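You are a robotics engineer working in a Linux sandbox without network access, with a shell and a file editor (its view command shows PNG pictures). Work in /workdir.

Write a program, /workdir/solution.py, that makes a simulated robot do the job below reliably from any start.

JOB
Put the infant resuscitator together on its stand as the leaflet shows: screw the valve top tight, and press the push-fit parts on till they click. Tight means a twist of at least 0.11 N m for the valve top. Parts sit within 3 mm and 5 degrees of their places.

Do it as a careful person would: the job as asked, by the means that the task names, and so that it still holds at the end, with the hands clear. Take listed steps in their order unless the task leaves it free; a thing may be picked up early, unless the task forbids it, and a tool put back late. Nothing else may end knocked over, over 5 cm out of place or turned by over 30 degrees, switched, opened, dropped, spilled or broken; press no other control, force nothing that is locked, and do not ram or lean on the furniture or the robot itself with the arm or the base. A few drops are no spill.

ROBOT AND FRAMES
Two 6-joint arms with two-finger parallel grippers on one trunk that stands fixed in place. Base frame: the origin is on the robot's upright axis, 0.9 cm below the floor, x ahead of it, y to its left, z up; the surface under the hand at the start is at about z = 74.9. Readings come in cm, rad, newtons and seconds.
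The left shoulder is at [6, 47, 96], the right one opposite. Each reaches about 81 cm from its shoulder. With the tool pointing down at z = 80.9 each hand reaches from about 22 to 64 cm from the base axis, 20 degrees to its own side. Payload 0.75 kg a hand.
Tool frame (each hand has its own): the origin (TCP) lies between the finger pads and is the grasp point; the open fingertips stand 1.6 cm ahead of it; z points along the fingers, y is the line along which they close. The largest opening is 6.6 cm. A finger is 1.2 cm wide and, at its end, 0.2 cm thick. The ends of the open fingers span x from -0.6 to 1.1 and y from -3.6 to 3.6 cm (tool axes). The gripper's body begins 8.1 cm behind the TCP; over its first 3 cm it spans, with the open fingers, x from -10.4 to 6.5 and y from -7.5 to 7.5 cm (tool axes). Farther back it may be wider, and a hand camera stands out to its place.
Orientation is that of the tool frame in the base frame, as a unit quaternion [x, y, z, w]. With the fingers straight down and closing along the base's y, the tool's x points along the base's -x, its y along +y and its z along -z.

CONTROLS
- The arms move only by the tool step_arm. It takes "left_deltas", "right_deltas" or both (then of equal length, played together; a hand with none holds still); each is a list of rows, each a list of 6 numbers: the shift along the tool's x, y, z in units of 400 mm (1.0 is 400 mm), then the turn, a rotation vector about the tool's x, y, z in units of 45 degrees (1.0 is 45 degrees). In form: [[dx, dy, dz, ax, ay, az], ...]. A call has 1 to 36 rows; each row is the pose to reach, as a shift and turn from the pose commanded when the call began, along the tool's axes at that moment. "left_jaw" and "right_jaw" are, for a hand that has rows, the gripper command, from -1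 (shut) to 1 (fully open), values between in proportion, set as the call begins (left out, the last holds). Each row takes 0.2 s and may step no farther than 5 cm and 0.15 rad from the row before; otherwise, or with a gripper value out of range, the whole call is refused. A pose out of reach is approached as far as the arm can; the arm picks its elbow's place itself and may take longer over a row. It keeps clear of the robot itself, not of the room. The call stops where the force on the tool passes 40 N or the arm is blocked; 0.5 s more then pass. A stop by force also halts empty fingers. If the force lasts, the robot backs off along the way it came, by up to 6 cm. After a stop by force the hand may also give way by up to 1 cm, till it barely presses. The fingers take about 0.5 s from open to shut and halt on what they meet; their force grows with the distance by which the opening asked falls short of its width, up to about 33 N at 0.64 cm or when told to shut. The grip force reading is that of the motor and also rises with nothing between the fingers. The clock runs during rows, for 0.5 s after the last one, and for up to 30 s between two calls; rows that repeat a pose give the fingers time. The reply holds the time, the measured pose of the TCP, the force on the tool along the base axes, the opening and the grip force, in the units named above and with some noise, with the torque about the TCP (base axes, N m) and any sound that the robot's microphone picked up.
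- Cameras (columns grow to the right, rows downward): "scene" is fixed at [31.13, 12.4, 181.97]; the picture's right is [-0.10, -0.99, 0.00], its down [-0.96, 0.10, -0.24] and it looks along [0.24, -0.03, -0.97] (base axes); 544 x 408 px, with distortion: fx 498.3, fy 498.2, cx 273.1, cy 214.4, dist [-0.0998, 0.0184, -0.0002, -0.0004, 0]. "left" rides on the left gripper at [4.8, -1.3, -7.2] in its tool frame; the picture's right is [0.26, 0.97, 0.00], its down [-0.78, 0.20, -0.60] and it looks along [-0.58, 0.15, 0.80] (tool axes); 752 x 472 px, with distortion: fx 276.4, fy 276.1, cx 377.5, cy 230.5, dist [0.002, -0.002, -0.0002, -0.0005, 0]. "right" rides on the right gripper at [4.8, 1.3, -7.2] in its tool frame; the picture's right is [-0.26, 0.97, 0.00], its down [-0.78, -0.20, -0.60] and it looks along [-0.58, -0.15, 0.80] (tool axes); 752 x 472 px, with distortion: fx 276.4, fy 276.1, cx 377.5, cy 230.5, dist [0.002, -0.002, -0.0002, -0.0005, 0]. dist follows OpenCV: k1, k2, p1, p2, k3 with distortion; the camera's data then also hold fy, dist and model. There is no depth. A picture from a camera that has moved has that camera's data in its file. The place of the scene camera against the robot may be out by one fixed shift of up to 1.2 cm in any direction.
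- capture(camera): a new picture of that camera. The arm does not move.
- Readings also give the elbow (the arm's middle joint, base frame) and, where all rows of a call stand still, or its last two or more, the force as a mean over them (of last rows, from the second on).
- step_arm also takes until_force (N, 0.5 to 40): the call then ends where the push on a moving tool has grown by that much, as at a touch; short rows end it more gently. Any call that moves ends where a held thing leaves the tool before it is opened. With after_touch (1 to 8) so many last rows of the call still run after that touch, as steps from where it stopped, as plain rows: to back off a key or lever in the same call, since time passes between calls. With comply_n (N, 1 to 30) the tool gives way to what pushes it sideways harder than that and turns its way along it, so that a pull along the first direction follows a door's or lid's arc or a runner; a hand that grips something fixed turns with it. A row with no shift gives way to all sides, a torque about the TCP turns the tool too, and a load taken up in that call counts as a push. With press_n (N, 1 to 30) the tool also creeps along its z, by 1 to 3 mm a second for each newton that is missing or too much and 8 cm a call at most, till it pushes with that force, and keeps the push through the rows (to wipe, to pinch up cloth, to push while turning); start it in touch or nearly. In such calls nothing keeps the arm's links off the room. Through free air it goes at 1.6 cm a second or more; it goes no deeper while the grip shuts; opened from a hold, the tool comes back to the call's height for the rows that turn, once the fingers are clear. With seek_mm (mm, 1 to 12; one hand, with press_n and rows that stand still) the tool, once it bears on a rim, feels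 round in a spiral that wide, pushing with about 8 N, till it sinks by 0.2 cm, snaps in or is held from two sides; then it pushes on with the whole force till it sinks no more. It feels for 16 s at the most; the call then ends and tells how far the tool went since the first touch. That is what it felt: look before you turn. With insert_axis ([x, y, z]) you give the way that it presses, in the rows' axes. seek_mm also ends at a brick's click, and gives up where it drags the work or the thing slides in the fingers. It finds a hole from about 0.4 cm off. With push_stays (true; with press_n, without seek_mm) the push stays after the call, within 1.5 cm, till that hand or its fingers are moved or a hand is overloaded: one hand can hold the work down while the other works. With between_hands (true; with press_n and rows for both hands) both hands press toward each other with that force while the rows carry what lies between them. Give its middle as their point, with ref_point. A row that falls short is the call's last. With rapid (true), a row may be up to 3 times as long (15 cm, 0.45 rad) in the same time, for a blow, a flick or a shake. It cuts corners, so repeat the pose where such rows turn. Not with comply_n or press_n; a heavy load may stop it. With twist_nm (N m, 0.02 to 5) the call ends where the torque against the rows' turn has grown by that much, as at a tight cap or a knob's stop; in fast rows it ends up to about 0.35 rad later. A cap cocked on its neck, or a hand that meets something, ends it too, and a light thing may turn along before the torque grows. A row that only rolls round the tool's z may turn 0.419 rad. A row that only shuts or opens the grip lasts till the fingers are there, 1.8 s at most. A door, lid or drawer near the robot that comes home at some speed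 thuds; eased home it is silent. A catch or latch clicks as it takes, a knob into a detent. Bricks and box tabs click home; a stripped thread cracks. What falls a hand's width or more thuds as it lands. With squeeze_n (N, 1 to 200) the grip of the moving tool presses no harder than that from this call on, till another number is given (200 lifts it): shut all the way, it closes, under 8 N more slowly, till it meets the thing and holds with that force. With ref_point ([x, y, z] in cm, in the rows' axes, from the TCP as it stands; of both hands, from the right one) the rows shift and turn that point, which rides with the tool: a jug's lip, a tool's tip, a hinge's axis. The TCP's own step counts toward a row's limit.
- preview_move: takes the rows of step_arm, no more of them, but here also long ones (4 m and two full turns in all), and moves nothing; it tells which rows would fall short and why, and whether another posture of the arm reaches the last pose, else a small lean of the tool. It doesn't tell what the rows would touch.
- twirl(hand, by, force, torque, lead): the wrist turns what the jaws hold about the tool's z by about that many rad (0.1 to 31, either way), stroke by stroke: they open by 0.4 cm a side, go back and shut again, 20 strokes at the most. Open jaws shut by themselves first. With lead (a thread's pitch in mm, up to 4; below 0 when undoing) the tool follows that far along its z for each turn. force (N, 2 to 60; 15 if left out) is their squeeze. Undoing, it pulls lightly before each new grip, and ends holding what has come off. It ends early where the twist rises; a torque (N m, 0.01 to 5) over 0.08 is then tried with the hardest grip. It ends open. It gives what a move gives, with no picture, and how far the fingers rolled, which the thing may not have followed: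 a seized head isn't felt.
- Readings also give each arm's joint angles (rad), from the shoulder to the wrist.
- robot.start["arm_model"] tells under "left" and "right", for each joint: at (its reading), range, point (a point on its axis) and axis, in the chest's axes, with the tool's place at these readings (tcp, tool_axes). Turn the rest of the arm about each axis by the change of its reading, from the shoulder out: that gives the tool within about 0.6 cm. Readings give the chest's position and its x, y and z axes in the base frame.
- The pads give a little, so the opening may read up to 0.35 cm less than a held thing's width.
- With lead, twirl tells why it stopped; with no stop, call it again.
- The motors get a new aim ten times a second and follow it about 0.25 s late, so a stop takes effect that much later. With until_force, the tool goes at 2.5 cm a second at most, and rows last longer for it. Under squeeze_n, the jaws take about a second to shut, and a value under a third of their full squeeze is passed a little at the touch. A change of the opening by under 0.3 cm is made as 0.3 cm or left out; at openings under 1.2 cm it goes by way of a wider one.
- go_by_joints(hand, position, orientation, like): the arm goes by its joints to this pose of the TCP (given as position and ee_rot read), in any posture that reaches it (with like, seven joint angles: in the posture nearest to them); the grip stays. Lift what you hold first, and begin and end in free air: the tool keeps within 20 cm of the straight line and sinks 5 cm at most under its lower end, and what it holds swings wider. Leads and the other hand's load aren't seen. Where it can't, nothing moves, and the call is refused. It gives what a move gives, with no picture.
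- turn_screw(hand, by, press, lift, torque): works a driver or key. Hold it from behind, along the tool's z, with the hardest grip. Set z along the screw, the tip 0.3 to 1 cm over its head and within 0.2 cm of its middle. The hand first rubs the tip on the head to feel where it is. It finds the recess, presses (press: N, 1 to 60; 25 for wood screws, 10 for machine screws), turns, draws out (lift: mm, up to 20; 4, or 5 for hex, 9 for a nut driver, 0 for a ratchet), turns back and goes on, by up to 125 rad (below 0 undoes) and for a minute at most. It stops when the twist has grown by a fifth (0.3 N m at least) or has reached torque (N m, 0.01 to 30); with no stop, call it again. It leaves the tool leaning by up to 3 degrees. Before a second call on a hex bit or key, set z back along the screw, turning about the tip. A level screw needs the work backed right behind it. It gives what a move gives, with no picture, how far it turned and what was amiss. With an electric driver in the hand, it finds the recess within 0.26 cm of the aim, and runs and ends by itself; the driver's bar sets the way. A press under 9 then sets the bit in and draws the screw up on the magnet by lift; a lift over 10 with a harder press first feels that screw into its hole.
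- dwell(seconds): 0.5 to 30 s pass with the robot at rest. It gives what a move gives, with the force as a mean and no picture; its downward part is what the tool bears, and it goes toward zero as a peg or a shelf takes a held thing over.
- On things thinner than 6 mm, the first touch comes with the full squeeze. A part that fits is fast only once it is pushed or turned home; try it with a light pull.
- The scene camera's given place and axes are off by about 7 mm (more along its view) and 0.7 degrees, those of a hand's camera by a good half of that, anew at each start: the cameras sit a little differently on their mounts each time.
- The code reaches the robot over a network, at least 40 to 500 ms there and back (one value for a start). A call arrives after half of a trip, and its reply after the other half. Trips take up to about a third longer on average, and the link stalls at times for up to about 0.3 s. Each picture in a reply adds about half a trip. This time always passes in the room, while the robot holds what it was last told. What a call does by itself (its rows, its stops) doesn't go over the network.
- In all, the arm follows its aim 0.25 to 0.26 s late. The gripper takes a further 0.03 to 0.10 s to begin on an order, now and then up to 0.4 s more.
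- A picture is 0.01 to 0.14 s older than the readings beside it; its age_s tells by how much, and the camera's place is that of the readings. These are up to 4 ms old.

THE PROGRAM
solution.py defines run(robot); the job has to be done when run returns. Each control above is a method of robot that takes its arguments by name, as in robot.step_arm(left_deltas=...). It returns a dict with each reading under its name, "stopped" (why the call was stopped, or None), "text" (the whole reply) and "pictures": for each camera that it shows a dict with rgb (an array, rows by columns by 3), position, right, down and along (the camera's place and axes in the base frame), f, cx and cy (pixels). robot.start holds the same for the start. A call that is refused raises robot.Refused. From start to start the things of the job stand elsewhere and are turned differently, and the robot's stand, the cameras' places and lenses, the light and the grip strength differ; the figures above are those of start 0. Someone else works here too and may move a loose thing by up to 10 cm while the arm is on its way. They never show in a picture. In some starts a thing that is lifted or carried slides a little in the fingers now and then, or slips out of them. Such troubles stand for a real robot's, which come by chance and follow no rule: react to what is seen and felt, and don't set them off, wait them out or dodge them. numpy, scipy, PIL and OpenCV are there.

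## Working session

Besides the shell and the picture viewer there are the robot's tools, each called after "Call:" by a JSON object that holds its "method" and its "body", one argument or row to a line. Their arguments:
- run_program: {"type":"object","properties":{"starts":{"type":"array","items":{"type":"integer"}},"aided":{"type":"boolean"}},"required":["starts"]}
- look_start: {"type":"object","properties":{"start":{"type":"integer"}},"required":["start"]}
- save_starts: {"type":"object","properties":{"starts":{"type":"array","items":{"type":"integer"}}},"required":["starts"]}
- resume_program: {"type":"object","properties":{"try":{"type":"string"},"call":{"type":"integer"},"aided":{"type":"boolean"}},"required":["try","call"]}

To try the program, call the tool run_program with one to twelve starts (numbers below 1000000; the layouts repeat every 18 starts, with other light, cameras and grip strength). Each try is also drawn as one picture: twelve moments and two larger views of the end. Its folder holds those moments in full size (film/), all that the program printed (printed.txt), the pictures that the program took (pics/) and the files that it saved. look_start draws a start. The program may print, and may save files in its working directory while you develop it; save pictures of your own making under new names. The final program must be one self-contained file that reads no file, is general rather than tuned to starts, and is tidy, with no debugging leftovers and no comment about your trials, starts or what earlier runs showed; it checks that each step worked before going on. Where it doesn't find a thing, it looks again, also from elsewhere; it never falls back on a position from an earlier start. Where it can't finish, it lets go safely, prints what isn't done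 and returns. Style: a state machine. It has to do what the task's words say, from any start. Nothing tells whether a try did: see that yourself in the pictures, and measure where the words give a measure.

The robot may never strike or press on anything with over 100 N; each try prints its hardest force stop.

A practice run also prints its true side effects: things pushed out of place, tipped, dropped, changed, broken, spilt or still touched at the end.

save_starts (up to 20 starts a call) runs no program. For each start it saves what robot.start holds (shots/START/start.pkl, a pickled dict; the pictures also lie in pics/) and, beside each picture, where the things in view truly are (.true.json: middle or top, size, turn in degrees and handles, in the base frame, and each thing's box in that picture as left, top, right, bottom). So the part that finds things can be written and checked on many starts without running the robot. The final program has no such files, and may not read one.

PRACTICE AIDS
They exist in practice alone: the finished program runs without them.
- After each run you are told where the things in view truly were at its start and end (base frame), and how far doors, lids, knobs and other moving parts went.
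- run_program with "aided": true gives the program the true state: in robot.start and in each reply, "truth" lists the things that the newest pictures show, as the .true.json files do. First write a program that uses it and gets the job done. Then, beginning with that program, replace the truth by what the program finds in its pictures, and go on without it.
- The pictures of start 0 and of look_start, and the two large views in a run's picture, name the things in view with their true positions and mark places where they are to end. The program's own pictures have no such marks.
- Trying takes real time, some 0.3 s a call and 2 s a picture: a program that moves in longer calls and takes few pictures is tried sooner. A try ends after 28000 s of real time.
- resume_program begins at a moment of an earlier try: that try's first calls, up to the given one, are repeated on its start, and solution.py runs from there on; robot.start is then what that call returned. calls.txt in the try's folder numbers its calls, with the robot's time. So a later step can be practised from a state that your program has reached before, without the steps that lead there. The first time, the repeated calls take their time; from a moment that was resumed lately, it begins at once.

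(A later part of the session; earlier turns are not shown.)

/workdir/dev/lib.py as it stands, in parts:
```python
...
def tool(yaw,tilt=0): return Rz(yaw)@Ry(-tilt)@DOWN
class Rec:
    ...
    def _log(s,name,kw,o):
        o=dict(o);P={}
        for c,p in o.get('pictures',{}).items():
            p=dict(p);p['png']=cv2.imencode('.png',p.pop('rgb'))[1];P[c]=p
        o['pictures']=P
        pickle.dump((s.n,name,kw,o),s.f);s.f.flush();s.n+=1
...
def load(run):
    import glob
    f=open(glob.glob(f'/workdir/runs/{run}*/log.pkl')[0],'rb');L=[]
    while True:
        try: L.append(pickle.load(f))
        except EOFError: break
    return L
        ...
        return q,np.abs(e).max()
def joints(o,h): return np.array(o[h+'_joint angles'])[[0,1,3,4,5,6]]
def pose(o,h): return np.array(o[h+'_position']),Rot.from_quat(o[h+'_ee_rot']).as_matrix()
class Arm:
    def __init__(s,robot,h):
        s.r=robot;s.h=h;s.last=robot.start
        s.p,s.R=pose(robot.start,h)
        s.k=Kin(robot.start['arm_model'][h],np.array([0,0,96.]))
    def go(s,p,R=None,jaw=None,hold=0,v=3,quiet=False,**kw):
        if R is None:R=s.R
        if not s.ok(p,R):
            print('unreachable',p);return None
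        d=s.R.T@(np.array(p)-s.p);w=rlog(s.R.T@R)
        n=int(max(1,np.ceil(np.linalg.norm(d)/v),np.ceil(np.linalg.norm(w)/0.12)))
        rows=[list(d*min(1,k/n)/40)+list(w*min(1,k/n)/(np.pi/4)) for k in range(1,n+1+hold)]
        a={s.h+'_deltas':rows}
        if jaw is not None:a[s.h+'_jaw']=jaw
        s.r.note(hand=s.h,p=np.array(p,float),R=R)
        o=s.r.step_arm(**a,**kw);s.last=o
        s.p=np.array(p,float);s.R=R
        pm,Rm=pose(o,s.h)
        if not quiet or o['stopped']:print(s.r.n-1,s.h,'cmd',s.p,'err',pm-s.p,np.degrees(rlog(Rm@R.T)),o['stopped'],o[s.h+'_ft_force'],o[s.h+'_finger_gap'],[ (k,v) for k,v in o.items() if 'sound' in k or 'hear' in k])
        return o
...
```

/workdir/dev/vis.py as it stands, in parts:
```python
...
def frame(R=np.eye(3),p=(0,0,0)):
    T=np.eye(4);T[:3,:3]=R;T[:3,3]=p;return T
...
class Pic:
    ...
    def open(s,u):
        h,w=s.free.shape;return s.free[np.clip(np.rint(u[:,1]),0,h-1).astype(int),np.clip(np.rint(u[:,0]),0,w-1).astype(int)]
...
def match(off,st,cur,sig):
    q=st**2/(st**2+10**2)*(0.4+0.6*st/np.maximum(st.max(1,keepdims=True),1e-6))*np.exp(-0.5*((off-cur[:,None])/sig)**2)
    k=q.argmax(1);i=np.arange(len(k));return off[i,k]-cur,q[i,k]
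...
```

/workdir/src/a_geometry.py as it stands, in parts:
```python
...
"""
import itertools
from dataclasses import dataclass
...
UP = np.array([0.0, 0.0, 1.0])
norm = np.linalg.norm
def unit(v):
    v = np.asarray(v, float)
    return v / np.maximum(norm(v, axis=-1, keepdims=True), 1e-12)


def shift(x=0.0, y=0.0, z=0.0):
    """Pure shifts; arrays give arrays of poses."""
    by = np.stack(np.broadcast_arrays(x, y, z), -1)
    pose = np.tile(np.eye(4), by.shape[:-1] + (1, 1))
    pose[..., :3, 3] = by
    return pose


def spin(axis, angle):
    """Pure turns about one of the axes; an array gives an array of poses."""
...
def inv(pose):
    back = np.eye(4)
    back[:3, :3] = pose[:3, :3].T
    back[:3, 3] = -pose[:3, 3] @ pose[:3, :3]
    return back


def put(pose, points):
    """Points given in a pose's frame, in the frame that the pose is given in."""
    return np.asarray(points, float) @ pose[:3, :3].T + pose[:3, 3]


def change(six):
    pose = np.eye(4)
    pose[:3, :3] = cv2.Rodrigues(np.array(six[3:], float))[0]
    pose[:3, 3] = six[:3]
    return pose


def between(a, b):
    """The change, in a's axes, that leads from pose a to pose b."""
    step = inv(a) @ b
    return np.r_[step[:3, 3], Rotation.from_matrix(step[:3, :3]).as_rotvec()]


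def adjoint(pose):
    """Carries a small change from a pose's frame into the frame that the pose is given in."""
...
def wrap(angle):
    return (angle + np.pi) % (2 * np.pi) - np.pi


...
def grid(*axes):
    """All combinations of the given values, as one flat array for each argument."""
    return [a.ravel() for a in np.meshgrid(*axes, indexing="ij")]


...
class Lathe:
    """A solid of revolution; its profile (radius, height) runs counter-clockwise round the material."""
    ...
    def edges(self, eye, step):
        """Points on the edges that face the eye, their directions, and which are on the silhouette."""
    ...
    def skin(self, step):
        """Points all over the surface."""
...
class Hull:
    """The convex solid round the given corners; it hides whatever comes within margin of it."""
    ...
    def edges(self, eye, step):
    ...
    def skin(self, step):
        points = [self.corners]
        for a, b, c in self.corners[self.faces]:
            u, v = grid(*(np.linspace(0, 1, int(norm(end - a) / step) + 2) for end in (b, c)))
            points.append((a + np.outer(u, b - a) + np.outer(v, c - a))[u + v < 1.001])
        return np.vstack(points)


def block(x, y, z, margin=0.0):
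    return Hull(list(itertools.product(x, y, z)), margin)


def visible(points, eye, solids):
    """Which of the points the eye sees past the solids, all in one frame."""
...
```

```bash
cd /workdir/src && cat > b_parts.py <<'E'


# ---------------------------------------------------------------------------------------------
# The things of the job
# ---------------------------------------------------------------------------------------------

LYING = spin(Y, np.pi / 2)


@dataclass(eq=False)
class Grip:
    """How a part is held: across its axis, at a height above its foot where it is so wide."""
    height: float
    width: float
    opening: float
    squeeze: float = 200.0
    bite: float = 0.0           # how far the fingertips reach past that place


@dataclass(eq=False)
class Kind:
    """A thing's shape, upright with its foot at the origin, and for a part how it is mounted."""
    name: str
    solids: list
    on: "Kind" = None           # what it is mounted on
    seat: np.ndarray = None     # its pose on that
    entry: float = 0.0          # how far above the seat the two begin to overlap
    fit: str = ""               # "push", "lay" or "screw"
    grip: Grip = None

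    def __post_init__(self):
        self.skin = np.vstack([solid.skin(np.clip(solid.size / 8, 0.4, 2.0)) for solid in self.solids])
        self.centre = self.solids[0].centre
        self.height = self.skin[:, 2].max()
        self.size = norm(self.skin - self.centre, axis=1).max()
        self.round = len(self.solids) == 1


STAND = Kind("stand", [
    Lathe([(1.47, 1.16), (1.97, 1.16), (1.97, 3.6), (1.47, 3.6)]),
    block((-7.2, 7.2), (-7.2, 7.2), (0, 1.16))],
    grip=Grip(1.8, 4.0, 6.6))
HOUSING = Kind("intake housing", [
    Lathe([(0, 0), (1.27, 0), (1.27, 2.32), (2.17, 2.32), (2.17, 3.47), (1.57, 3.47), (1.57, 4.41), (0.21, 4.41),
           (0.21, 5.95), (0, 5.95)])],
    STAND, shift(z=1.2), 2.4, "push", Grip(2.6, 4.4, 6.4))
DISC = Kind("intake disc", [
    Lathe([(0.24, 0), (1.4, 0), (1.4, 0.16), (0.6, 0.16), (0.6, 1.15), (0.24, 1.15)])],
    HOUSING, shift(z=4.41), 1.55, "lay", Grip(0.4, 1.2, 3.6))
BAG = Kind("bag", [
    Lathe([(0, 5), (1.79, 5), (1.79, 0), (2.0, 0), (2.0, 1.39), (2.56, 2.3), (2.92, 3.3), (3.09, 4.4), (3.08, 8.1),
           (3.02, 9.2), (2.78, 10.2), (1.96, 11.34), (1.96, 11.72), (1.57, 11.72), (1.57, 12.82), (0, 12.82)])],
    HOUSING, shift(z=3.47), 2.5, "push", Grip(6.5, 6.2, 6.6, bite=1.0))
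BODY = Kind("valve body", [
    Lathe([(0, 0), (2.0, 0), (2.0, 2.91), (1.76, 2.91), (1.76, 3.88), (1.53, 3.88), (1.53, 3.44), (0, 3.44)]),
    Lathe([(0, 1.51), (1.02, 1.51), (1.02, 2.6), (0.7, 2.6), (0.7, 3.41), (0, 3.41)], shift(x=5.13)),
    block((1.8, 5.13), (-0.55, 0.55), (1.44, 2.34))],
    BAG, shift(z=11.72), 1.2, "push", Grip(1.6, 4.0, 6.2))
LIP = Kind("lip valve", [
    Lathe([(0, 0), (1.4, 0), (1.4, 0.19), (0.75, 0.19), (0.75, 1.61), (0.2, 2.45), (0, 2.45)])],
    BODY, shift(z=3.44), 0.5, "lay", Grip(0.75, 1.5, 3.8))
TOP = Kind("valve top", [
    Lathe([(0.78, 0), (2.22, 0), (2.22, 1.31), (1.04, 1.31), (1.04, 4.94), (0.78, 4.94)])],
    BODY, shift(z=2.95), 3.0, "screw", Grip(0.35, 4.45, 6.4))
RING = Kind("membrane ring", [
    Lathe([(1.17, 0), (1.9, 0), (1.9, 0.1), (1.43, 0.1), (1.43, 1.06), (1.17, 1.06)])],
    TOP, shift(z=1.31), 3.6, "lay", Grip(0.35, 2.86, 5.0, squeeze=6.0))
DIVERTER = Kind("exhaust diverter", [
    Lathe([(1.12, 1.4), (2.0, 1.4), (2.0, 0), (2.25, 0), (2.25, 1.6), (1.12, 1.6)]),
    Lathe([(0, 2.1), (0.69, 2.1), (0.69, 3.39), (0, 3.39)], shift(z=0.71) @ LYING)],
    TOP, shift(z=1.31), 3.6, "push", Grip(0.4, 4.5, 6.4))
MASK = Kind("face mask", [
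    Lathe([(1.24, 0), (1.51, 0), (1.51, 1.48), (2.43, 2.5), (2.8, 3.23), (2.8, 3.68), (2.55, 4), (2.08, 4),
           (1.77, 3.68), (1.77, 3.2), (1.24, 1.9)])],
    TOP, shift(z=3.4), 1.6, "push", Grip(2.9, 5.6, 6.6))
LIMITER = Kind("pressure limiter", [
    Lathe([(0, 1.2), (0.78, 1.2), (0.78, 0), (1.02, 0), (1.03, 2.34), (0.37, 2.34), (0.37, 2.8), (0, 2.8)])],
    BODY, shift(5.13, 0, 2.6), 0.85, "push", Grip(1.3, 2.05, 4.4, bite=0.4))
LEAFLET_ORDER = [HOUSING, DISC, BAG, BODY, LIP, TOP, RING, DIVERTER, MASK, LIMITER]

MAT = 0.8                       # the height of a tray's floor
TRAY = Kind("tray", [block((-12, 12), (-11, 11), (0, 1.4))])
E
cat > c_arm.py <<'E'


# ---------------------------------------------------------------------------------------------
# The arms
# ---------------------------------------------------------------------------------------------

OPEN = 6.6
TIP = np.array([0.26, 0.0, 1.6])                # midway between the fingertips, in the tool frame
DOWN = spin(Y, np.pi)                           # the tool pointing down, closing along y
STIFFNESS = np.array([80, 280, 250, 90, 140, 12]) * 100.0        # of the joints, N cm a rad
# Cuts through a finger: z, least x, most x, inner y, outer y at the least x and at the most x.
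FINGER = [(1.6, -0.224, 0.746, 0.0, 0.165, 0.165), (-2.5, -1.683, 1.562, 0.398, 1.6, 1.979),
          (-3.6, -2.1, 2.0, 0.5, 2.0, 2.9), (-4.8, -2.5, 2.2, 0.6, 2.4, 3.1), (-6.5, -2.6, 2.0, 0.8, 2.6, 2.6),
          (-9.0, -2.6, 2.2, 0.8, 3.0, 3.0)]


def finger_piece(cuts, gap, side, margin=0.0):
    corners = [(x, side * (y + gap / 2), z) for z, x0, x1, inner, outer0, outer1 in cuts
               for x, y in ((x0, inner), (x1, inner), (x0, outer0), (x1, outer1))]
    return Hull(corners, margin)


def pointing(yaw, tilt):
    """The tool pointing down, then swung forward by tilt toward the bearing yaw."""
    return spin(Z, yaw) @ spin(Y, -np.asarray(tilt)) @ DOWN


class Trouble(Exception):
    """A step did not work."""


class Arm:
    """One arm: its geometry, its last readings and its motion.

    Joint angles are those of the right arm; the left one's are mirrored to match.  The motors are
    aimed past the wanted angles by the lag that friction and weight were last seen to cause.
    """

    def __init__(self, link, side):
        self.link, self.side = link, side
        self.mirror = np.array([-1, 1, 1, -1, 1, -1]) if side == "left" else np.ones(6)
        model = link.reply["arm_model"][side]
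        shoulder, elbow, wrist = np.array(model["point"])[[1, 3, 5]]
        self.shoulder = shoulder + link.reply["chest position"]
        self.upper, self.fore, self.hand = norm(elbow - shoulder), norm(wrist - elbow), norm(model["tcp"] - wrist)
        self.q = self.canonical(model["at"])
        self.crook = wrap(np.arctan2((elbow - shoulder) @ spin(Z, self.q[0])[:3, 0], (elbow - shoulder)[2]) - self.q[1])
        self.low, self.high = np.delete(model["range"], 2, 0).T + [[0.15], [-0.15]]
        self.low[2] = self.crook + 0.22
        self.aim = self.q.copy()
        self.lag = np.array([[-3.5, -20, -5, -8, -6, -4], [4, 4, 9, 8, 1, 4]]) / 1000       # going down, going up
        self.gap, self.grip_force = link.reply[side + "_finger_gap"], 0.0

    def canonical(self, angles):
        return np.delete(angles, 2) * self.mirror

    def read(self, reply):
        """Takes in a reply; the position is given more finely than the angles and refines them."""
        q = self.canonical(reply[self.side + "_joint angles"])
        rates = self.rates(q)[:3]
        miss = reply[self.side + "_position"] - self.fk(q)[:3, 3]
        self.q = q + (rates.T @ np.linalg.solve(rates @ rates.T + 400 * np.eye(3), miss)).clip(-6e-4, 6e-4)
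        self.gap, self.grip_force = reply[self.side + "_finger_gap"], reply[self.side + "_grasp_force"]

    def links(self, q):
        """The frame after each joint, and the tool's."""
        q = np.moveaxis(q, -1, 0)
        return list(itertools.accumulate([
            shift(*self.shoulder) @ spin(Z, q[0]),
            spin(Y, q[1] + self.crook),
            shift(z=self.upper) @ spin(Y, q[2] - self.crook - np.pi / 2),
            shift(x=self.fore) @ spin(X, q[3]),
            spin(Y, q[4]),
            spin(X, q[5]),
            shift(x=self.hand) @ LYING], np.matmul))

    def fk(self, q):
        return self.links(q)[-1]

    def rates(self, q, point=None):
        """How each joint shifts a point that rides with the tool (else the TCP), and turns the tool."""
        links = np.array(self.links(q))
        axes = links[np.arange(6), :3, [Z, Y, Y, X, Y, X]]
        point = links[-1, :3, 3] if point is None else point
        return np.hstack([np.cross(axes, point - links[:6, :3, 3]), axes]).T

    def ik(self, pose, like):
        """Joint angles for tool poses, with the wrist flipped the way that is nearer to like."""
        x, y, z = np.moveaxis(pose[..., :3, 3] - self.hand * pose[..., :3, 2] - self.shoulder, -1, 0)
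        span = x * x + y * y + z * z
        bend = np.arccos(((span - self.upper ** 2 - self.fore ** 2) / (2 * self.upper * self.fore)).clip(-1, 1))
        rise = np.arctan2(self.fore * np.sin(bend), self.upper + self.fore * np.cos(bend))
        waist, upper = np.arctan2(y, x), np.arctan2(np.hypot(x, y), z) - rise
        w = spin(Y, np.pi / 2 - upper - bend) @ spin(Z, -waist) @ pose @ LYING.T
        q = np.stack([waist, upper - self.crook, bend + self.crook, np.arctan2(w[..., 1, 0], -w[..., 2, 0]),
                      np.arccos(w[..., 0, 0].clip(-1, 1)), np.arctan2(w[..., 0, 1], w[..., 0, 2])], -1)
        flipped = wrap(q * [1, 1, 1, 1, -1, 1] + np.pi * np.array([0, 0, 0, 1, 0, 1]))
        return np.where(norm(flipped - like, axis=-1, keepdims=True) < norm(q - like, axis=-1, keepdims=True),
                        flipped, q)

    def drive(self, aims, jaw=None, **options):
        """Aims the motors at each of these joint angles in turn; returns why it was stopped, if it was."""
        if jaw is not None:
            options[self.side + "_jaw"] = float(np.clip(2 * jaw / OPEN - 1, -1, 1))
        for part in np.array_split(np.asarray(aims), (len(aims) + 35) // 36):
            start = self.fk(self.aim)
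            rows = [(between(start, pose) / np.repeat([40, np.pi / 4], 3)).tolist() for pose in self.fk(part)]
            reply = self.link.call("step_arm", **{self.side + "_deltas": rows}, **options)
            stopped = reply["stopped"] or ("out of reach" if "out of reach" in reply["text"] else None)
            if stopped:
                self.aim = self.q.copy()
                return stopped
            self.aim = part[-1].copy()
        return None

    def follow(self, path, pace=1.0, **options):
        """Moves through free air along a path of joint angles, easing in and out."""
        path = np.vstack([self.q, path])
        steps = np.diff(path, axis=0)
        rows = np.maximum(np.abs(steps[:, :3]) @ [15, 15, 10], np.abs(steps) @ np.full(6, 7.5)) / pace
        count = int(1.25 * rows.sum()) + 2
        speed = np.minimum(np.minimum(np.arange(count) + 1, count - np.arange(count)), max(0.2 * count, 1))
        along = np.cumsum(speed) / speed.sum() * rows.sum()
        wanted = np.stack([np.interp(along, np.r_[0, rows.cumsum()], joint) for joint in path.T], 1)
        aims, lag, last = [], np.clip(self.aim - self.q, *self.lag), self.q
        for q in wanted:
            moving = np.abs(q - last) > 8e-4
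            lag = np.where(moving, np.where(q > last, self.lag[1], self.lag[0]), lag)
            last = np.where(moving, q, last)
            aims.append(q + lag)
        stopped = self.drive(aims + aims[-1:], **options)
        if stopped:
            raise Trouble(f"the {self.side} arm was stopped: {stopped}")
        seen = self.aim - self.q
        sure = (np.abs(wanted[-1] - wanted[max(count - 6, 0)]) > 0.004) & (np.abs(seen - lag) < 0.015)
        self.lag += np.where(sure & (self.lag == lag), 0.7 * (seen - lag), 0)

    def set_jaw(self, opening, squeeze=200.0):
        stopped = self.drive([self.aim] * (5 if squeeze >= 30 else 12), jaw=opening, squeeze_n=squeeze)
        if stopped:
            self.drive([self.aim] * 8, jaw=opening, squeeze_n=squeeze)


class Link:
    """The calls to the robot; keeps both arms' readings up to date and notes what is heard."""

    def __init__(self, robot):
        self.robot, self.reply, self.heard = robot, robot.start, ""
        self.arms = [Arm(self, "left"), Arm(self, "right")]

    def call(self, name, **arguments):
        try:
            self.reply = getattr(self.robot, name)(**arguments)
        except self.robot.Refused as refusal:
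            raise Trouble(f"{name} was refused: {refusal}") from refusal
        self.heard += " ".join(str(value) for key, value in self.reply.items() if "sound" in key)
        for arm in self.arms:
            arm.read(self.reply)
        return self.reply

    def picture(self, camera):
        return self.robot.capture(camera=camera)["pictures"][camera]
E
cd /workdir && cat > build.py <<'E'
import glob,sys
src=''.join(open(f).read() for f in sorted(glob.glob('/workdir/src/?_*.py')))
open('/workdir/dev/main.py','w').write(src)
if 'final' in sys.argv: open('/workdir/solution.py','w').write(src)
else: open('/workdir/solution.py','w').write("import sys; sys.path.insert(0,'/workdir/dev')\nfrom harness import run\n")
print(src.count('\n'),'lines')
E
python build.py && cd dev && python - <<'E'
from lib import load
from main import *
L=load('005')
class R: start=L[0][3]
k=Link(R);E=[]
for n,name,kw,o in L:
    if name=='step_arm':
        for a in k.arms:
            q=a.canonical(o[a.side+'_joint angles']);a.read(o);T=a.fk(q)
            E.append(np.r_[T[:3,3]-o[a.side+'_position'],a.fk(a.q)[:3,3]-o[a.side+'_position'],(Rotation.from_quat(o[a.side+'_ee_rot']).inv()*Rotation.from_matrix(T[:3,:3])).as_rotvec(),np.abs(a.ik(T,q)-q).max()])
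E=np.array(E);np.set_printoptions(precision=4);print(E.mean(0),E.std(0),np.abs(E).max(0),sep='\n');print([(a.crook,a.upper,a.fore,a.hand) for a in k.arms])
print({tuple(o['chest position'])+tuple(o['chest axes'][0]) for n,name,kw,o in L if name=='step_arm'})
E
```

```text
470 lines
[-0.0182 -0.0221 -0.0106 -0.0053 -0.0088 -0.0014 -0.0004  0.0009  0.0005  0.    ]
[0.0257 0.0239 0.0252 0.0088 0.0093 0.0083 0.0009 0.0009 0.0015 0.    ]
[0.0873 0.0943 0.0955 0.0456 0.0616 0.0431 0.0038 0.0042 0.0039 0.    ]
[(np.float64(0.19603378319284115), np.float64(30.586750399478532), np.float64(29.996493128364186), np.float64(19.973156986315406)), (np.float64(0.19602154868996902), np.float64(30.586724244351505), np.float64(29.994672860359714), np.float64(19.971654913902352))]
{(-0.01, -0.01, 95.99, 1.0, 0.0, 0.0001), (-0.03, -0.04, 95.99, 1.0, 0.0, 0.0004), (-0.0, -0.02, 95.99, 1.0, 0.0, 0.0), (0.02, -0.02, 95.99, 1.0, 0.0, -0.0002), (-0.0, -0.01, 95.99, 1.0, 0.0, 0.0)}
```

```bash
cd /workdir/src && cat > d_estimate.py <<'E'


# ---------------------------------------------------------------------------------------------
# Where things truly are: one least-squares estimate over the arms' errors and the things' poses
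# ---------------------------------------------------------------------------------------------

PLAY = np.array([1.2, 1.5, 1.5, 2.0, 2.0, 3.0]) / 1000         # what is left unexplained of a joint's angle


class Unknown:
    """Six numbers that are being estimated."""

    def __init__(self):
        self.value = np.zeros(6)


def locate(chain):
    """The pose at the end of a chain of links, and how each unknown on the way moves it."""
    pose, effects = np.eye(4), []
    for link in chain:
        pose = link.carry(pose, effects)
    return pose, effects


@dataclass
class Offset:
    """A link that is known but for a small change between its two halves."""
    before: np.ndarray
    unknown: Unknown
    after: np.ndarray

    def carry(self, pose, effects):
        pose = pose @ self.before
        moved = pose @ change(self.unknown.value)
        pose[:3, 3] = moved[:3, 3]
        effects.append((self.unknown, adjoint(pose)))
        return moved @ self.after


@dataclass
class Posture:
    """The link from the base to a tool: the angles read, plus unknown errors, each times a factor."""
    arm: Arm
    q: np.ndarray
    errors: list

    def error(self):
        return sum(unknown.value * factor for unknown, factor in self.errors)

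    def carry(self, pose, effects):
        q = self.q + self.error()
        rates = self.arm.rates(q, np.zeros(3))
        effects += [(unknown, rates * factor) for unknown, factor in self.errors]
        return pose @ self.arm.fk(q)


@dataclass
class Sighting:
    """A thing seen from a camera: root @ (change from pose) should equal target."""
    camera: tuple
    thing: tuple
    pose: np.ndarray
    root: np.ndarray
    target: np.ndarray


class Estimate:
    """Solves for all unknowns from the latest sightings; older ones are folded into a Gaussian prior."""
    KEPT = 24

    def __init__(self):
        self.slots, self.current, self.sightings = {}, {}, []
        self.info, self.pull, self.covariance = np.zeros((0, 0)), np.zeros(0), np.zeros((0, 0))

    def new(self, owner, spread, carry_over=0.0):
        """A fresh unknown, which takes the place of the owner's last one and may take after it."""
        unknown, size = Unknown(), len(self.pull)
        self.slots[unknown] = slice(size, size + 6)
        self.info, self.pull = np.pad(self.info, (0, 6)), np.pad(self.pull, (0, 6))
        follows = np.zeros((6, size))
        if carry_over:
            follows[:, self.slots[self.current[owner]]] = carry_over * np.eye(6)
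            unknown.value = carry_over * self.current[owner].value
        variance = np.square(spread) * (1 - carry_over ** 2)
        rows = np.hstack([-follows, np.eye(6)])
        self.info += rows.T / variance @ rows
        shared = follows @ self.covariance
        self.covariance = np.block([[self.covariance, shared.T], [shared, shared @ follows.T + np.diag(variance)]])
        self.current[owner] = unknown
        return unknown

    def relative(self, camera, thing):
        """A thing's pose in a camera's frame, and how all unknowns change it, in the thing's axes."""
        (eye, moves_eye), (pose, moves_thing) = locate(camera), locate(thing)
        rates = np.zeros((6, len(self.pull)))
        for sign, effects in ((-1, moves_eye), (1, moves_thing)):
            for unknown, effect in effects:
                rates[:, self.slots[unknown]] += sign * effect
        return inv(eye) @ pose, adjoint(inv(pose)) @ rates

    def equations(self, sightings):
        values = np.concatenate([unknown.value for unknown in self.slots])
        rows, right = [], []
        for sighting in sightings:
            pose, rates = self.relative(sighting.camera, sighting.thing)
            miss = sighting.target - sighting.root @ between(sighting.pose, pose)
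            trust = 1.0 if sighting is self.fresh else (1 + miss @ miss / 16) ** -0.5
            rows.append(trust * sighting.root @ rates)
            right.append(trust * miss + rows[-1] @ values)
        rows = np.vstack(rows)
        return self.info + rows.T @ rows, self.pull + rows.T @ np.concatenate(right)

    def add(self, sighting):
        self.sightings.append(sighting)
        for self.fresh in (sighting, None):
            info, pull = self.equations(self.sightings)
            values = np.linalg.solve(info, pull)
            for unknown, slot in self.slots.items():
                unknown.value = values[slot]
        self.covariance = np.linalg.inv(info)

    def tidy(self):
        """Folds old sightings into the prior and drops the unknowns that nothing refers to any more."""
        if len(self.sightings) <= self.KEPT:
            return
        self.info, self.pull = self.equations(self.sightings[:-self.KEPT])
        self.sightings = self.sightings[-self.KEPT:]
        used = set(self.current.values())
        for sighting in self.sightings:
            used.update(unknown for unknown, _ in locate(sighting.camera)[1] + locate(sighting.thing)[1])
        keep = np.repeat([unknown in used for unknown in self.slots], 6)
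        passed_on = np.linalg.solve(self.info[~keep][:, ~keep], self.info[~keep][:, keep]).T
        self.pull = self.pull[keep] - passed_on @ self.pull[~keep]
        self.info = self.info[keep][:, keep] - passed_on @ self.info[~keep][:, keep]
        self.covariance = self.covariance[keep][:, keep]
        alive = [unknown for unknown in self.slots if unknown in used]
        self.slots = {unknown: slice(6 * i, 6 * i + 6) for i, unknown in enumerate(alive)}


class Thing:
    """Something with an estimated pose on a parent: the table, a tool or another thing."""

    def __init__(self, estimate, kind, parent, pose, spread):
        self.estimate, self.kind = estimate, kind
        self.settle(parent, pose, spread)

    def settle(self, parent, pose, spread):
        """Takes it to be at this pose on the parent, give or take the spread along the parent's axes."""
        pivot = shift(*put(pose, self.kind.centre if self.kind else np.zeros(3)))
        self.parent, self.link = parent, Offset(pivot, self.estimate.new(self, spread), inv(pivot) @ pose)

    def loosen(self, spread, parent=None):
        """It may have moved by about so much, and may now ride on something else."""
        parent = parent or self.parent
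        self.settle(parent, self.pose_on(parent), spread)

    def chain(self):
        return (self.parent.chain() if self.parent else ()) + (self.link,)

    @property
    def pose(self):
        return locate(self.chain())[0]

    @property
    def centre(self):
        return put(self.pose, self.kind.centre)

    def pose_on(self, other):
        return inv(other.pose) @ self.pose


class Tool:
    """An arm's true tool frame: the joints have fixed offsets, flex under weight, backlash and play."""

    def __init__(self, estimate, arm):
        self.estimate, self.arm = estimate, arm
        self.offsets = estimate.new((arm.side, "offsets"), [0.015, 0.015, 0.015, 0.035, 0.035, 0.035])
        self.flex = estimate.new((arm.side, "flex"), np.full(6, 0.005))
        self.backlash = estimate.new((arm.side, "backlash"), np.full(6, 0.0015))
        self.play, self.play_at = estimate.new(self, PLAY), arm.q

    def posture(self, q):
        weight = -self.arm.rates(q, put(self.arm.fk(q), [-2, 0, -11]))[2] / [1, 40, 30, 9, 9, 2]
        return Posture(self.arm, q, [(self.offsets, 1), (self.flex, weight), (self.backlash, self.arm.way),
                                     (self.play, self.likeness(q))])

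    def likeness(self, q):
        return np.exp(-np.abs(q - self.play_at).max() / 0.3)

    def renew_play(self):
        if np.abs(self.arm.q - self.play_at).max() > 0.0015:
            self.play = self.estimate.new(self, PLAY, 0.93 * self.likeness(self.arm.q))
            self.play_at = self.arm.q

    def chain(self):
        return (self.posture(self.arm.q),)

    @property
    def pose(self):
        return locate(self.chain())[0]

    @property
    def q(self):
        return self.arm.q + self.posture(self.arm.q).error()

    def as_read(self, q):
        """What the joints will read when they truly stand at q."""
        return q - self.posture(q - self.offsets.value).error()
E
cat > e_vision.py <<'E'


# ---------------------------------------------------------------------------------------------
# Fitting a known shape to the edges in a picture
# ---------------------------------------------------------------------------------------------

DIRECTIONS = 12


def camera_pose(data):
    pose = shift(*data["position"])
    pose[:3, :3] = Rotation.from_matrix(np.array([data["right"], data["down"], data["along"]]).T).as_matrix()
    return pose


class Picture:
    """One picture, with its lens and the chain of links that led to its camera."""

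    def __init__(self, data, camera):
        self.data, self.camera, self.chain = data, camera, camera.chain()
        self.rgb = np.asarray(data["rgb"], np.float32)
        self.f = data["f"]
        self.size = np.array(self.rgb.shape[1::-1])
        self.edge_maps = None

    @property
    def pose(self):
        return locate(self.chain)[0]

    def pixels(self, points):
        """Where points, given in the camera's frame, show."""
        k1, k2, p1, p2, _ = self.data["dist"]
        depth = np.maximum(points[..., 2], 0.01)
        x, y = points[..., 0] / depth, points[..., 1] / depth
        rr = np.minimum(x * x + y * y, 3.0)
        gain = 1 + k1 * rr + k2 * rr * rr + 2 * np.clip(p1 * y + p2 * x, -0.01, 0.01)
        return np.stack([self.f * (x * gain + p2 * rr) + self.data["cx"],
                         self.data["fy"] * (y * gain + p1 * rr) + self.data["cy"]], -1)

    def inside(self, pixels):
        return ((pixels > 4) & (pixels < self.size - 5)).all(-1)

    def colours(self, pixels):
        return cv2.remap(self.rgb, pixels.astype(np.float32), None, cv2.INTER_CUBIC, borderMode=cv2.BORDER_REPLICATE)

    def edges_across(self, pixels, normals, reach):
        """Along each pixel's normal: the offsets of the edges there, and how much each is to be believed."""
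        offsets = np.arange(-reach - 1, reach + 1.01, 0.5)
        spots = pixels[:, None] + offsets[:, None] * normals[:, None]
        sideways = normals[:, None, ::-1] * [-1.2, 1.2]
        line = sum(self.colours(spots + k * sideways) for k in (-1, 0, 1)) / 3
        slope = 12 * norm(line[:, 2:] - line[:, :-2], axis=2) / np.sqrt(line[:, 1:-1].mean(2).clip(0) + 30)
        left, middle, right = slope[:, :-2], slope[:, 1:-1], slope[:, 2:]
        peak = (middle > left) & (middle >= right)
        strength = middle * peak
        belief = strength ** 2 / (strength ** 2 + 100) * (0.4 + 0.6 * strength / (strength.max(1)[:, None] + 1e-6))
        return offsets[2:-2] + 0.25 * peak * (right - left) / np.maximum(2 * middle - left - right, 1e-6), belief

    def edges_by_direction(self):
        """For each of a few directions, how much of an edge each pixel has across it."""
        if self.edge_maps is None:
            smooth = cv2.GaussianBlur(self.rgb, (0, 0), 0.8)
            gain = 1.5 / np.sqrt(smooth.mean(2, keepdims=True) + 30)
            gx, gy = cv2.Sobel(smooth, -1, 1, 0) * gain, cv2.Sobel(smooth, -1, 0, 1) * gain
            xx, xy, yy = (gx * gx).sum(2), (gx * gy).sum(2), (gy * gy).sum(2)
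            total = xx + yy + 1e-6
            strength = np.sqrt(total) / (np.sqrt(total) + 6)
            t = (2 * np.pi * np.arange(DIRECTIONS) / DIRECTIONS).astype(np.float32)[:, None, None]
            share = 0.5 + np.cos(t) * ((xx - yy) / 2 / total) + np.sin(t) * (xy / total)
            self.edge_maps = np.square(np.square(share)) * share * strength
        return self.edge_maps


class Outline:
    """The edges of a shape as a picture should show them, if the shape has this pose in the camera's frame.

    Screens are whatever else may hide it: pairs of solids and their pose in the camera's frame.
    """

    def __init__(self, picture, kind, pose, screens=(), spacing=2.0):
        self.picture, self.pose = picture, pose
        eye = inv(pose)[:3, 3]
        step = spacing * norm(eye - kind.centre) / picture.f
        points, ways, rim = (np.concatenate(a) for a in zip(*(solid.edges(eye, step) for solid in kind.solids)))
        keep = visible(points, eye, kind.solids)
        whole = keep.sum()
        keep &= picture.inside(picture.pixels(put(pose, points)))
        for solids, place in screens:
            keep[keep] = visible(put(inv(place) @ pose, points[keep]), inv(place)[:3, 3], solids)
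        self.share = keep.sum() / max(whole, 1)
        self.points, rim = points[keep], rim[keep]
        self.pixels = picture.pixels(put(pose, self.points))
        self.normals = unit(picture.pixels(put(pose, self.points + 0.01 * ways[keep])) - self.pixels)[:, ::-1] * [1, -1]
        i, j = cKDTree(self.pixels).query_pairs(2.6, output_type="ndarray").T
        beside = np.abs(((self.pixels[i] - self.pixels[j]) * self.normals[i]).sum(1)) > 0.45
        beside &= np.abs((self.normals[i] * self.normals[j]).sum(1)) > 0.9
        crowded = np.isin(np.arange(len(rim)), np.r_[i[beside], j[beside]])
        self.weights = np.where(crowded, np.where(rim, 0.4, 0.025), np.where(rim, 1.0, 0.5))
        self.enough = self.weights.sum() > 6

    def rates(self):
        """How far each point moves across its edge, in pixels, as the pose changes."""
        moved = [self.picture.pixels(put(self.pose @ change(1e-4 * six), self.points)) for six in np.eye(6)]
        return ((np.array(moved) - self.pixels) * self.normals).sum(2).T * 1e4

    def slide(self, reach):
        """How well the outline lies on edges for each shift in the picture of up to reach pixels."""
        maps = self.picture.edges_by_direction()
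        pixels = np.rint(self.pixels).astype(int)
        low, high = pixels.min(0) - reach, pixels.max(0) + reach + 1
        first, last = low.clip(0), np.minimum(high, self.picture.size)
        maps = np.pad(maps[:, first[1]:last[1], first[0]:last[0]],
                      [(0, 0)] + [(first[k] - low[k], high[k] - last[k]) for k in (1, 0)])
        ways = np.rint(np.arctan2(self.normals[:, 1], self.normals[:, 0]) / np.pi * DIRECTIONS).astype(int)
        side = 2 * reach + 1
        score = np.zeros((side, side), np.float32)
        for (x, y), way, weight in zip(pixels - low - reach, ways % DIRECTIONS, self.weights.astype(np.float32)):
            score += weight * maps[way, y:y + side, x:x + side]
        return score / self.weights.sum()


@dataclass
class Fit:
    """A pose in the camera's frame, the share of its edges that were found, and the equations they give."""
    pose: np.ndarray
    quality: float = 0.0
    share: float = 0.0
    info: np.ndarray = None
    pull: np.ndarray = None


def swung(picture, kind, pose, pixels):
    """The pose, swung round the camera so that the thing shows so many pixels farther on."""
    centre = put(pose, kind.centre)
    moved = centre + np.r_[pixels, 0] * centre[2] / picture.f
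    return change(np.r_[0, 0, 0, np.cross(unit(centre), unit(moved))]) @ pose


def snap(picture, kind, pose, expected, doubt, screens, widths=(2.5, 1.5, 1.0, 0.7)):
    """Draws a pose onto the nearest edges, in ever narrower bands; doubt is the covariance of the expected pose."""
    prior = np.linalg.inv(doubt)
    for width in widths:
        outline = Outline(picture, kind, pose, screens)
        if not outline.enough:
            return Fit(pose, share=outline.share)
        offsets, belief = picture.edges_across(outline.pixels, outline.normals, np.ceil(2 * width + 1))
        rates, step, rows = outline.rates(), np.zeros(6), np.arange(len(offsets))
        weights = outline.weights / outline.weights.sum()
        worth = min(outline.weights.sum() / 3, 24) / (0.5 * width) ** 2
        astray = between(expected, pose)
        for _ in range(5):
            misses = offsets - (rates @ step)[:, None]
            likely = belief * np.exp(-0.5 * (misses / width) ** 2)
            best = likely.argmax(1)
            found = weights * likely[rows, best]
            info, pull = worth * (rates.T * found) @ rates, worth * (rates.T * found) @ misses[rows, best]
            more = np.linalg.solve(info + prior / width ** 2, pull - prior / width ** 2 @ (astray + step))
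            step += more
        pose = pose @ change(step)
    return Fit(pose, found.sum(), outline.share, info, pull - info @ more)


def track(picture, kind, expected, doubt, screens):
    """The best fit near an expected pose, searching as widely as the doubt about it asks for."""
    outline = Outline(picture, kind, expected, screens, 3.0)
    if not outline.enough:
        return Fit(expected, share=outline.share)
    rates = outline.rates()
    blur = np.sqrt(((rates @ doubt) * rates).sum(1).max())
    fits = [snap(picture, kind, expected, expected, doubt, screens, (2.5, 1.5, 1.0, 0.7) if blur > 1.2 else (1.2, 0.7))]
    if blur > 1.5:
        reach = int(min(3 * blur + 1, 70))
        y, x = np.mgrid[-reach:reach + 1, -reach:reach + 1]
        score = cv2.GaussianBlur(outline.slide(reach), (0, 0), 0.8) * (1 - 0.15 * (x * x + y * y) / reach ** 2)
        for _ in range(3):
            best = np.unravel_index(score.argmax(), score.shape)
            start = swung(picture, kind, expected, [x[best], y[best]])
            fits.append(snap(picture, kind, start, expected, doubt, screens, (4.0, 2.5, 1.5, 1.0, 0.7)))
            score[np.hypot(x - x[best], y - y[best]) < 5] = 0
            if max(fit.quality for fit in fits) > 0.6:
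                break
    return max(fits, key=lambda fit: fit.quality)


def as_sighting(fit, picture, thing):
    """A fit's equations, weakened by what soft edges and small faults of the shape leave in doubt."""
    radius = thing.kind.solids[0].size
    sight = thing.kind.centre - inv(fit.pose)[:3, 3]
    depth = sight * np.hypot(0.25 * norm(sight) / picture.f, 0.015) / radius
    floor = np.diag([0.015 ** 2] * 3 + [(0.015 / thing.kind.size) ** 2] * 3)
    floor[:3, :3] += np.outer(depth, depth)
    about = adjoint(shift(*thing.kind.centre))
    weaken = np.linalg.inv(np.eye(6) + fit.info @ about @ floor @ about.T)
    root = np.linalg.cholesky(weaken @ fit.info + 1e-4 * np.eye(6))
    return Sighting(picture.chain, thing.chain(), fit.pose, root.T, np.linalg.solve(root, weaken @ fit.pull))
E
python - <<'E'
import re
s=open('/workdir/src/c_arm.py').read()
s=s.replace('''        self.aim = self.q.copy()
        self.lag =''','''        self.aim, self.way = self.q.copy(), np.zeros(6)
        self.lag =''')
s=s.replace('''        self.q = q + (rates.T @ np.linalg.solve(rates @ rates.T + 400 * np.eye(3), miss)).clip(-6e-4, 6e-4)
''','''        q += (rates.T @ np.linalg.solve(rates @ rates.T + 400 * np.eye(3), miss)).clip(-6e-4, 6e-4)
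        self.q, self.way = q, (self.way + (q - self.q) / 0.002).clip(-1, 1)
''')
open('/workdir/src/c_arm.py','w').write(s)
s=open('/workdir/src/b_parts.py').read()
s=s.replace('''TRAY = Kind("tray", [block((-12, 12), (-11, 11), (0, 1.4))])''','''TRAY = Kind("tray", [block((-11.6, 11.6), (-10.6, 10.6), (0, MAT))]
            + [block((11.6 * s, 12 * s), (-10.3, 10.3), (0, 1.4)) for s in (-1, 1)]
            + [block((-11.3, 11.3), (10.6 * s, 11 * s), (0, 1.4)) for s in (-1, 1)])
LEAFLET = Kind("leaflet", [Hull([(x, y, z) for x, z in ((-9.65, 0), (0, 26.5), (9.65, 0)) for y in (-21, 21)])])''')
open('/workdir/src/b_parts.py','w').write(s)
E
cd /workdir; python - <<'E'
import json,pickle,numpy as np
for s in range(18):
    T={}
    for c in('scene','left','right'):T.update({t['name']:t for t in json.load(open(f'shots/{s}/pics/000_{c}.true.json'))['things']})
    p=pickle.load(open(f'shots/{s}/start.pkl','rb'))['pictures']['scene']
    print(s,len(T),p['position'],p['f'],[(k,t['centre'],t['yaw']) for k,t in T.items() if 'leaf' in k or 'instr' in k or 'towel' in k or 'cloth' in k])
print(list(T))
E
```

```text
0 13 [ 31.13  12.4  181.97] 498.3 []
1 14 [ 15.31  13.95 179.62] 342.8 [('resuscitator leaflet', [71.6, -37.2, 87.3], -91.0)]
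2 14 [ 17.71 -10.21 185.24] 471.5 [('resuscitator leaflet', [67.0, -44.3, 88.2], -102.0)]
3 13 [  9.23  30.29 208.8 ] 513.6 []
4 12 [  7.41 -10.14 226.05] 513.6 []
5 13 [  8.85   6.75 208.63] 513.6 []
6 13 [ 51.6   49.71 167.93] 400.0 []
7 13 [ 16.64 -23.04 172.55] 429.1 []
8 13 [ -4.32 -66.43 188.52] 513.6 []
9 14 [-1.1000e-01  2.4990e+01  2.0339e+02] 513.6 [('resuscitator leaflet', [67.0, -25.9, 86.8], -96.0)]
10 13 [ 10.23  45.7  212.41] 434.8 []
11 12 [ 14.35  28.72 187.36] 401.1 []
12 13 [ 27.43  26.67 181.09] 314.4 []
13 13 [ 11.46  62.56 147.31] 490.3 [('resuscitator leaflet', [78.8, -30.4, 86.5], -101.0)]
14 13 [ 29.01  86.1  146.89] 428.4 []
15 12 [  8.41 -30.99 208.91] 513.6 []
16 13 [ 15.98  -5.65 182.35] 487.0 []
17 13 [ 31.9   12.32 184.2 ] 318.0 []
['resuscitator stand', 'intake housing', 'intake disc', 'lip valve', 'membrane ring', 'resuscitator bag', 'valve body', 'valve top', 'exhaust diverter', 'face mask', 'pressure limiter', 'valve parts tray', 'bag parts tray']
```

```bash
cd /workdir/src && cat > f_world.py <<'E'


# ---------------------------------------------------------------------------------------------
# The robot's picture of its surroundings
# ---------------------------------------------------------------------------------------------

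SEEN = 0.45                     # the least quality of a fit that counts as the thing being there
FIXED = 1e-3
GRIPPER_BODY = [block((-2.7, 2.7), (-7.5, 7.5), (-12.5, -8.5), 0.2), block((-12, -3), (-2.6, 2.6), (-15, -10), 0.2),
                block((-3, 3), (-3.5, 3.5), (-22, -12.5), 0.2)]
UPPER_ARM, FOREARM = [block((-8, 3), (-4, 4), (0, 33))], [block((-3, 32), (-4, 4), (-3.5, 3.5))]
AROUND = unit([v for v in itertools.product((-1, 0, 1), repeat=3) if any(v)])


@functools.lru_cache(64)
def fingers(gap, margin):
    return [finger_piece(FINGER[a:b], gap, side, margin) for side in (-1, 1) for a, b in ((0, 2), (1, 5), (4, 6))]


class Fingertip(Hull):
    """The end of a finger; only its silhouette short of the cut is a true edge."""

    def edges(self, eye, step):
        points, ways, rim = super().edges(eye, step)
        keep = rim & (points[:, 2] > FINGER[1][0] + 0.1)
        return points[keep], ways[keep], rim[keep]


class World:
    """The table, the things on it and the hands, as far as the pictures have shown them."""

    def __init__(self, link):
        self.link, self.estimate = link, Estimate()
        self.hands = [Hand(self, arm) for arm in link.arms]
        pictures = link.reply["pictures"]
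        self.cameras = {"scene": Thing(self.estimate, None, None, camera_pose(pictures["scene"]), [1.0] * 3 + [0.01] * 3)}
        for hand in self.hands:
            mount = inv(hand.arm.fk(hand.arm.q)) @ camera_pose(pictures[hand.side])
            self.cameras[hand.side] = Thing(self.estimate, None, hand, mount, [0.35, 0.3, 0.45] + [0.004] * 3)
        self.table = Thing(self.estimate, None, None, shift(z=74.0), [FIXED, FIXED, 1.2, 5e-4, 5e-4, 1e-4])
        self.things, self.furniture = {}, []

    def look(self, camera):
        self.estimate.tidy()
        for hand in self.hands:
            hand.renew_play()
        return Picture(self.link.picture(camera), self.cameras[camera])

    def screens(self, picture, but=None):
        """All that may hide a thing in this picture."""
        back, found = inv(picture.pose), []
        for hand in self.hands:
            links = hand.arm.links(hand.q)
            if picture.camera.parent is hand:
                found.append((fingers(hand.arm.gap, 0.09), back @ links[6]))
            else:
                found += [(fingers(hand.arm.gap, 0.2) + GRIPPER_BODY, back @ links[6]),
                          (UPPER_ARM, back @ links[1]), (FOREARM, back @ links[2])]
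        return found + [(thing.kind.solids, back @ thing.pose) for thing in self.things.values() if thing is not but]

    def expect(self, picture, thing):
        """A thing's pose in a picture's camera frame, and the covariance of that."""
        pose, rates = self.estimate.relative(picture.chain, thing.chain())
        return pose, rates @ self.estimate.covariance @ rates.T + np.diag([0.03 ** 2] * 3 + [0.002 ** 2] * 3)

    def measure(self, picture, thing):
        """Fits a thing to a picture; if it is there, the estimate takes that in."""
        fit = track(picture, thing.kind, *self.expect(picture, thing), self.screens(picture, thing))
        if fit.quality > SEEN:
            self.estimate.add(as_sighting(fit, picture, thing.kind, thing.chain()))
        return fit

    def measure_fingers(self, picture, hand):
        """Finds how a hand's camera sits, from the open fingers in its picture."""
        tips = Kind("fingers", [Fingertip(finger_piece(FINGER[:2], hand.arm.gap, side).corners) for side in (-1, 1)])
        expected, doubt = self.expect(picture, hand)
        outline = Outline(picture, tips, expected, spacing=6.0)
        shifts = np.stack(grid(*[np.arange(-1.3, 1.31, 0.1)] * 3), 1)
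        pixels = picture.pixels(put(expected, outline.points + shifts[:, None]))
        light, dark = (np.log(picture.colours(pixels + k * outline.normals).mean(2).clip(0) + 20) for k in (3, -3))
        start = expected @ shift(*shifts[np.sqrt(np.abs(light - dark)).mean(1).argmax()])
        fit = snap(picture, tips, start, expected, doubt, (), (4.0, 2.5, 1.5, 1.0, 0.7))
        if fit.quality > 0.7:
            self.estimate.add(as_sighting(fit, picture, tips, hand.chain()))
        return fit.quality > 0.7

    def lay_on_table(self, kind, pose, spread):
        """Notes a thing that rests on the table or in a tray, near this pose in the base frame."""
        turn = FIXED if kind.round and abs(pose[2, 2]) > 0.99 else 0.15
        return Thing(self.estimate, kind, self.table, inv(self.table.pose) @ pose, [*spread, 0.002, 0.002, turn])


class Space:
    """What one hand has to keep clear of at this moment."""

    def __init__(self, hand, ignore=(), also=()):
        world = hand.world
        self.hand, self.floor = hand, world.table.pose[2, 3]
        things = [thing for thing in [*world.things.values(), *world.furniture] if thing not in ignore]
        self.load = [put(thing.pose_on(hand), thing.kind.skin[::9]) for thing in things if thing.parent is hand]
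        cloud = [put(thing.pose, thing.kind.skin) for thing in things if thing.parent is not hand]
        for q, gap in [(hand.other.q, hand.other.arm.gap), *also]:
            centres, radii = hand.other.balls(q, gap)
            cloud.append((centres[:, None] + radii[:, None, None] * AROUND).reshape(-1, 3))
        self.cloud = cKDTree(np.vstack(cloud))

    def clearance(self, q, gap):
        centres, radii = self.hand.balls(q, gap, self.load)
        from_things = self.cloud.query(centres, distance_upper_bound=8)[0]
        from_trunk = np.maximum(centres[..., 0] - 17, centres[..., 2] - 88)
        return (np.minimum(np.minimum(from_things, from_trunk), centres[..., 2] - self.floor) - radii).min(-1)

    def cost(self, q, gap):
        """How awkward postures are; infinite for those out of reach or in collision."""
        arm = self.hand.arm
        room = np.minimum(q - arm.low, arm.high - q)
        able = room.min(-1) > 0
        clear = np.full(able.shape, -1.0)
        clear[able] = self.clearance(q[able], gap)
        cost = (np.exp(-room.clip(0) / 0.25).sum(-1) + np.exp(-np.abs(q[..., 4]) / 0.25) + np.exp(-clear.clip(0) / 0.5)
                + 0.15 * np.abs(np.sin(q[..., 3])) + 0.03 * np.abs(q[..., 5]) + 0.05 * np.abs(q[..., 3]))
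        return np.where(clear > 0, cost, np.inf)

    def postures(self, poses, gap, rises=(0,)):
        """For each tool pose the better posture and its cost, the worst over going straight up by the rises."""
        best, least = 0.0, np.full(len(poses), np.inf)
        for wrist in ([0, 0, 0, 0, 9, 0], [0, 0, 0, 0, -9, 0]):
            q = self.hand.arm.ik(poses, 100 * np.array(wrist))
            cost = np.where(np.abs(q[:, 3]) < 2.0, 0.0, np.inf)
            for rise in rises:
                left = np.isfinite(cost)
                raised = self.hand.arm.ik(shift(z=rise) @ poses[left], q[left])
                swing = np.abs(raised - q[left]).max(1)
                cost[left] = np.maximum(cost[left], self.cost(raised, gap) + swing ** 2)
            best, least = np.where((cost < least)[:, None], q, best), np.minimum(cost, least)
        return best, least


class Hand(Tool):
    """Moves a tool to true poses, clear of what is known to be around."""

    def __init__(self, world, arm):
        super().__init__(world.estimate, arm)
        self.world, self.side = world, arm.side
        self.outward = 1 if arm.side == "left" else -1
        self.rest = np.array([0.0, -0.35, 1.95, 0.0, 1.3, 0.0])

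    @property
    def other(self):
        return next(hand for hand in self.world.hands if hand is not self)

    def look(self):
        return self.world.look(self.side)

    def balls(self, q, gap, load=()):
        """Centres and radii of balls that cover the forearm, the gripper and its load, with a margin."""
        cuts = np.array(FINGER)[::-1]
        balls = [(x, y, -10.4, 3.0) for x in (-1, 1) for y in (-6, -3, 0, 3, 6)]
        balls += [(-5, 0, -12.5, 3.5), (-8.5, 0, -12.3, 4.6), (5.3, -1.4 * self.outward, -7.8, 2.2)]
        balls += [(0, 0, z, 4.8) for z in (-14, -17, -20)]
        for z in (1.35, 0.7, -0.2, -1.3, -2.7, -4.6, -6.8):
            x0, x1, inner, _, outer = (np.interp(z, cuts[:, 0], column) for column in cuts.T[1:])
            r = max((outer - inner) / 2, 0.22)
            balls += [(x, side * (gap + inner + outer) / 2, z, r + 0.08 * (1.6 - z))
                      for x in np.linspace(x0 + r, x1 - r, 3) for side in (-1, 1)]
        balls = np.array(balls + [(*point, 0.4) for points in load for point in points])
        links = self.arm.links(q)
        forearm = np.outer(np.linspace(0, 25, 6), [1, 0, 0])
        centres = [points @ np.swapaxes(link[..., :3, :3], -1, -2) + link[..., None, :3, 3]
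                   for points, link in ((balls[:, :3], links[6]), (forearm, links[2]))]
        return np.concatenate(centres, -2), np.r_[balls[:, 3], np.full(len(forearm), 5.5)]

    def travel(self, goal, pace=1.0, jaw=None):
        """Goes to a posture by the shortest of a few ways that is clear."""
        space, start = Space(self), self.q
        ups = []
        for q in (start, goal):
            inward = -spin(Z, q[0])[:3, 0]
            raised = [self.arm.ik(shift(*up * UP + back * inward) @ self.arm.fk(q), q)
                      for up, back in ((5, 2), (12, 6), (3, 12), (22, 14))]
            ups.append([[]] + [[via] for via in raised if ((via > self.arm.low) & (via < self.arm.high)).all()])
        folded = [np.r_[q[0], self.rest[1:]] for q in (start, goal)]
        ways = [np.array([start, *a, *middle, *b, goal]) for a in ups[0] for b in ups[1] for middle in ([], folded)]
        ways.sort(key=lambda way: (np.abs(np.diff(way, axis=0)) @ LEVERS).sum())
        gaps = {self.arm.gap, self.arm.gap if jaw is None else jaw}
        for wanted in (1.5, 0.3):
            for way in ways:
                along = np.r_[0, (np.abs(np.diff(way, axis=0)) @ LEVERS).cumsum()]
                at = np.linspace(0, along[-1], int(along[-1] / 2) + 2)
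                path = np.stack([np.interp(at, along, joint) for joint in way.T], 1)
                clear = np.min([space.clearance(path, gap) for gap in gaps], 0)
                needed = np.minimum(np.minimum(clear[0] + 0.03 * at, clear[-1] + 0.03 * at[::-1]) - 0.15, wanted)
                if (clear >= needed).all():
                    return self.arm.follow([self.as_read(q) for q in way[1:]], pace, jaw=jaw)
        raise Trouble(f"no clear way for the {self.side} arm")

    def park(self):
        if np.abs(self.q - self.rest).max() > 0.1:
            self.travel(self.rest)

    def line(self, pose, pace=0.3, **options):
        """Goes straight to a pose."""
        q, start = self.q, self.pose
        step = between(start, pose)
        path = []
        for share in np.linspace(0, 1, int(norm(step * np.repeat([0.7, 10], 3))) + 2)[1:]:
            q = self.arm.ik(start @ change(share * step), q)
            if (q < self.arm.low - 0.12).any() or (q > self.arm.high + 0.07).any():
                raise Trouble(f"out of the {self.side} arm's reach")
            path.append(self.as_read(q))
        self.arm.follow(path, pace, **options)

    def view(self, point, distance=18.0, elevation=0.9, bearing=0.0, also=()):
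        """Points the camera at a place: from about that far and high, and that much round from the arm's line."""
        camera = self.world.cameras[self.side].pose_on(self)[:3, 3]
        far, high, round_by, ahead = grid([0, 3, 6, 10, 16, 24], [-0.45, -0.3, -0.15, 0, 0.15, 0.3],
                                          [-0.6, -0.3, 0, 0.3, 0.6], [0.25, 0.6, 0.85])
        ray = unit(np.stack([-np.sin(ahead), np.full(len(far), 0.15 * self.outward), np.cos(ahead)], 1))
        x, y, _ = point - self.arm.shoulder
        poses = (shift(*point) @ pointing(np.arctan2(y, x) + bearing + round_by, np.pi / 2 - elevation - high - ahead)
                 @ shift(*-(camera + ray * (distance + far)[:, None]).T))
        q, cost = Space(self, also=also).postures(poses, OPEN, (0, -1.5))
        cost += 0.07 * far + 4 * high ** 2 + 0.8 * round_by ** 2
        if np.isinf(cost.min()):
            raise Trouble(f"the {self.side} camera cannot be brought to see {np.round(point)}")
        self.travel(q[cost.argmin()], jaw=OPEN)
E
python - <<'E'
s=open('/workdir/src/e_vision.py').read()
s=s.replace('def as_sighting(fit, picture, thing):','def as_sighting(fit, picture, kind, chain):').replace('thing.kind','kind').replace('thing.chain()','chain')
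open('/workdir/src/e_vision.py','w').write(s)
s=open('/workdir/src/a_geometry.py').read()
s=s.replace('import itertools','import functools\nimport itertools')
open('/workdir/src/a_geometry.py','w').write(s)
s=open('/workdir/src/c_arm.py').read()
s=s.replace('# Cuts through a finger','LEVERS = np.array([55, 50, 35, 15, 22, 8])                       # about how far each joint swings the gripper, cm a rad\n# Cuts through a finger')
open('/workdir/src/c_arm.py','w').write(s)
E
```

```text
(no output)
```

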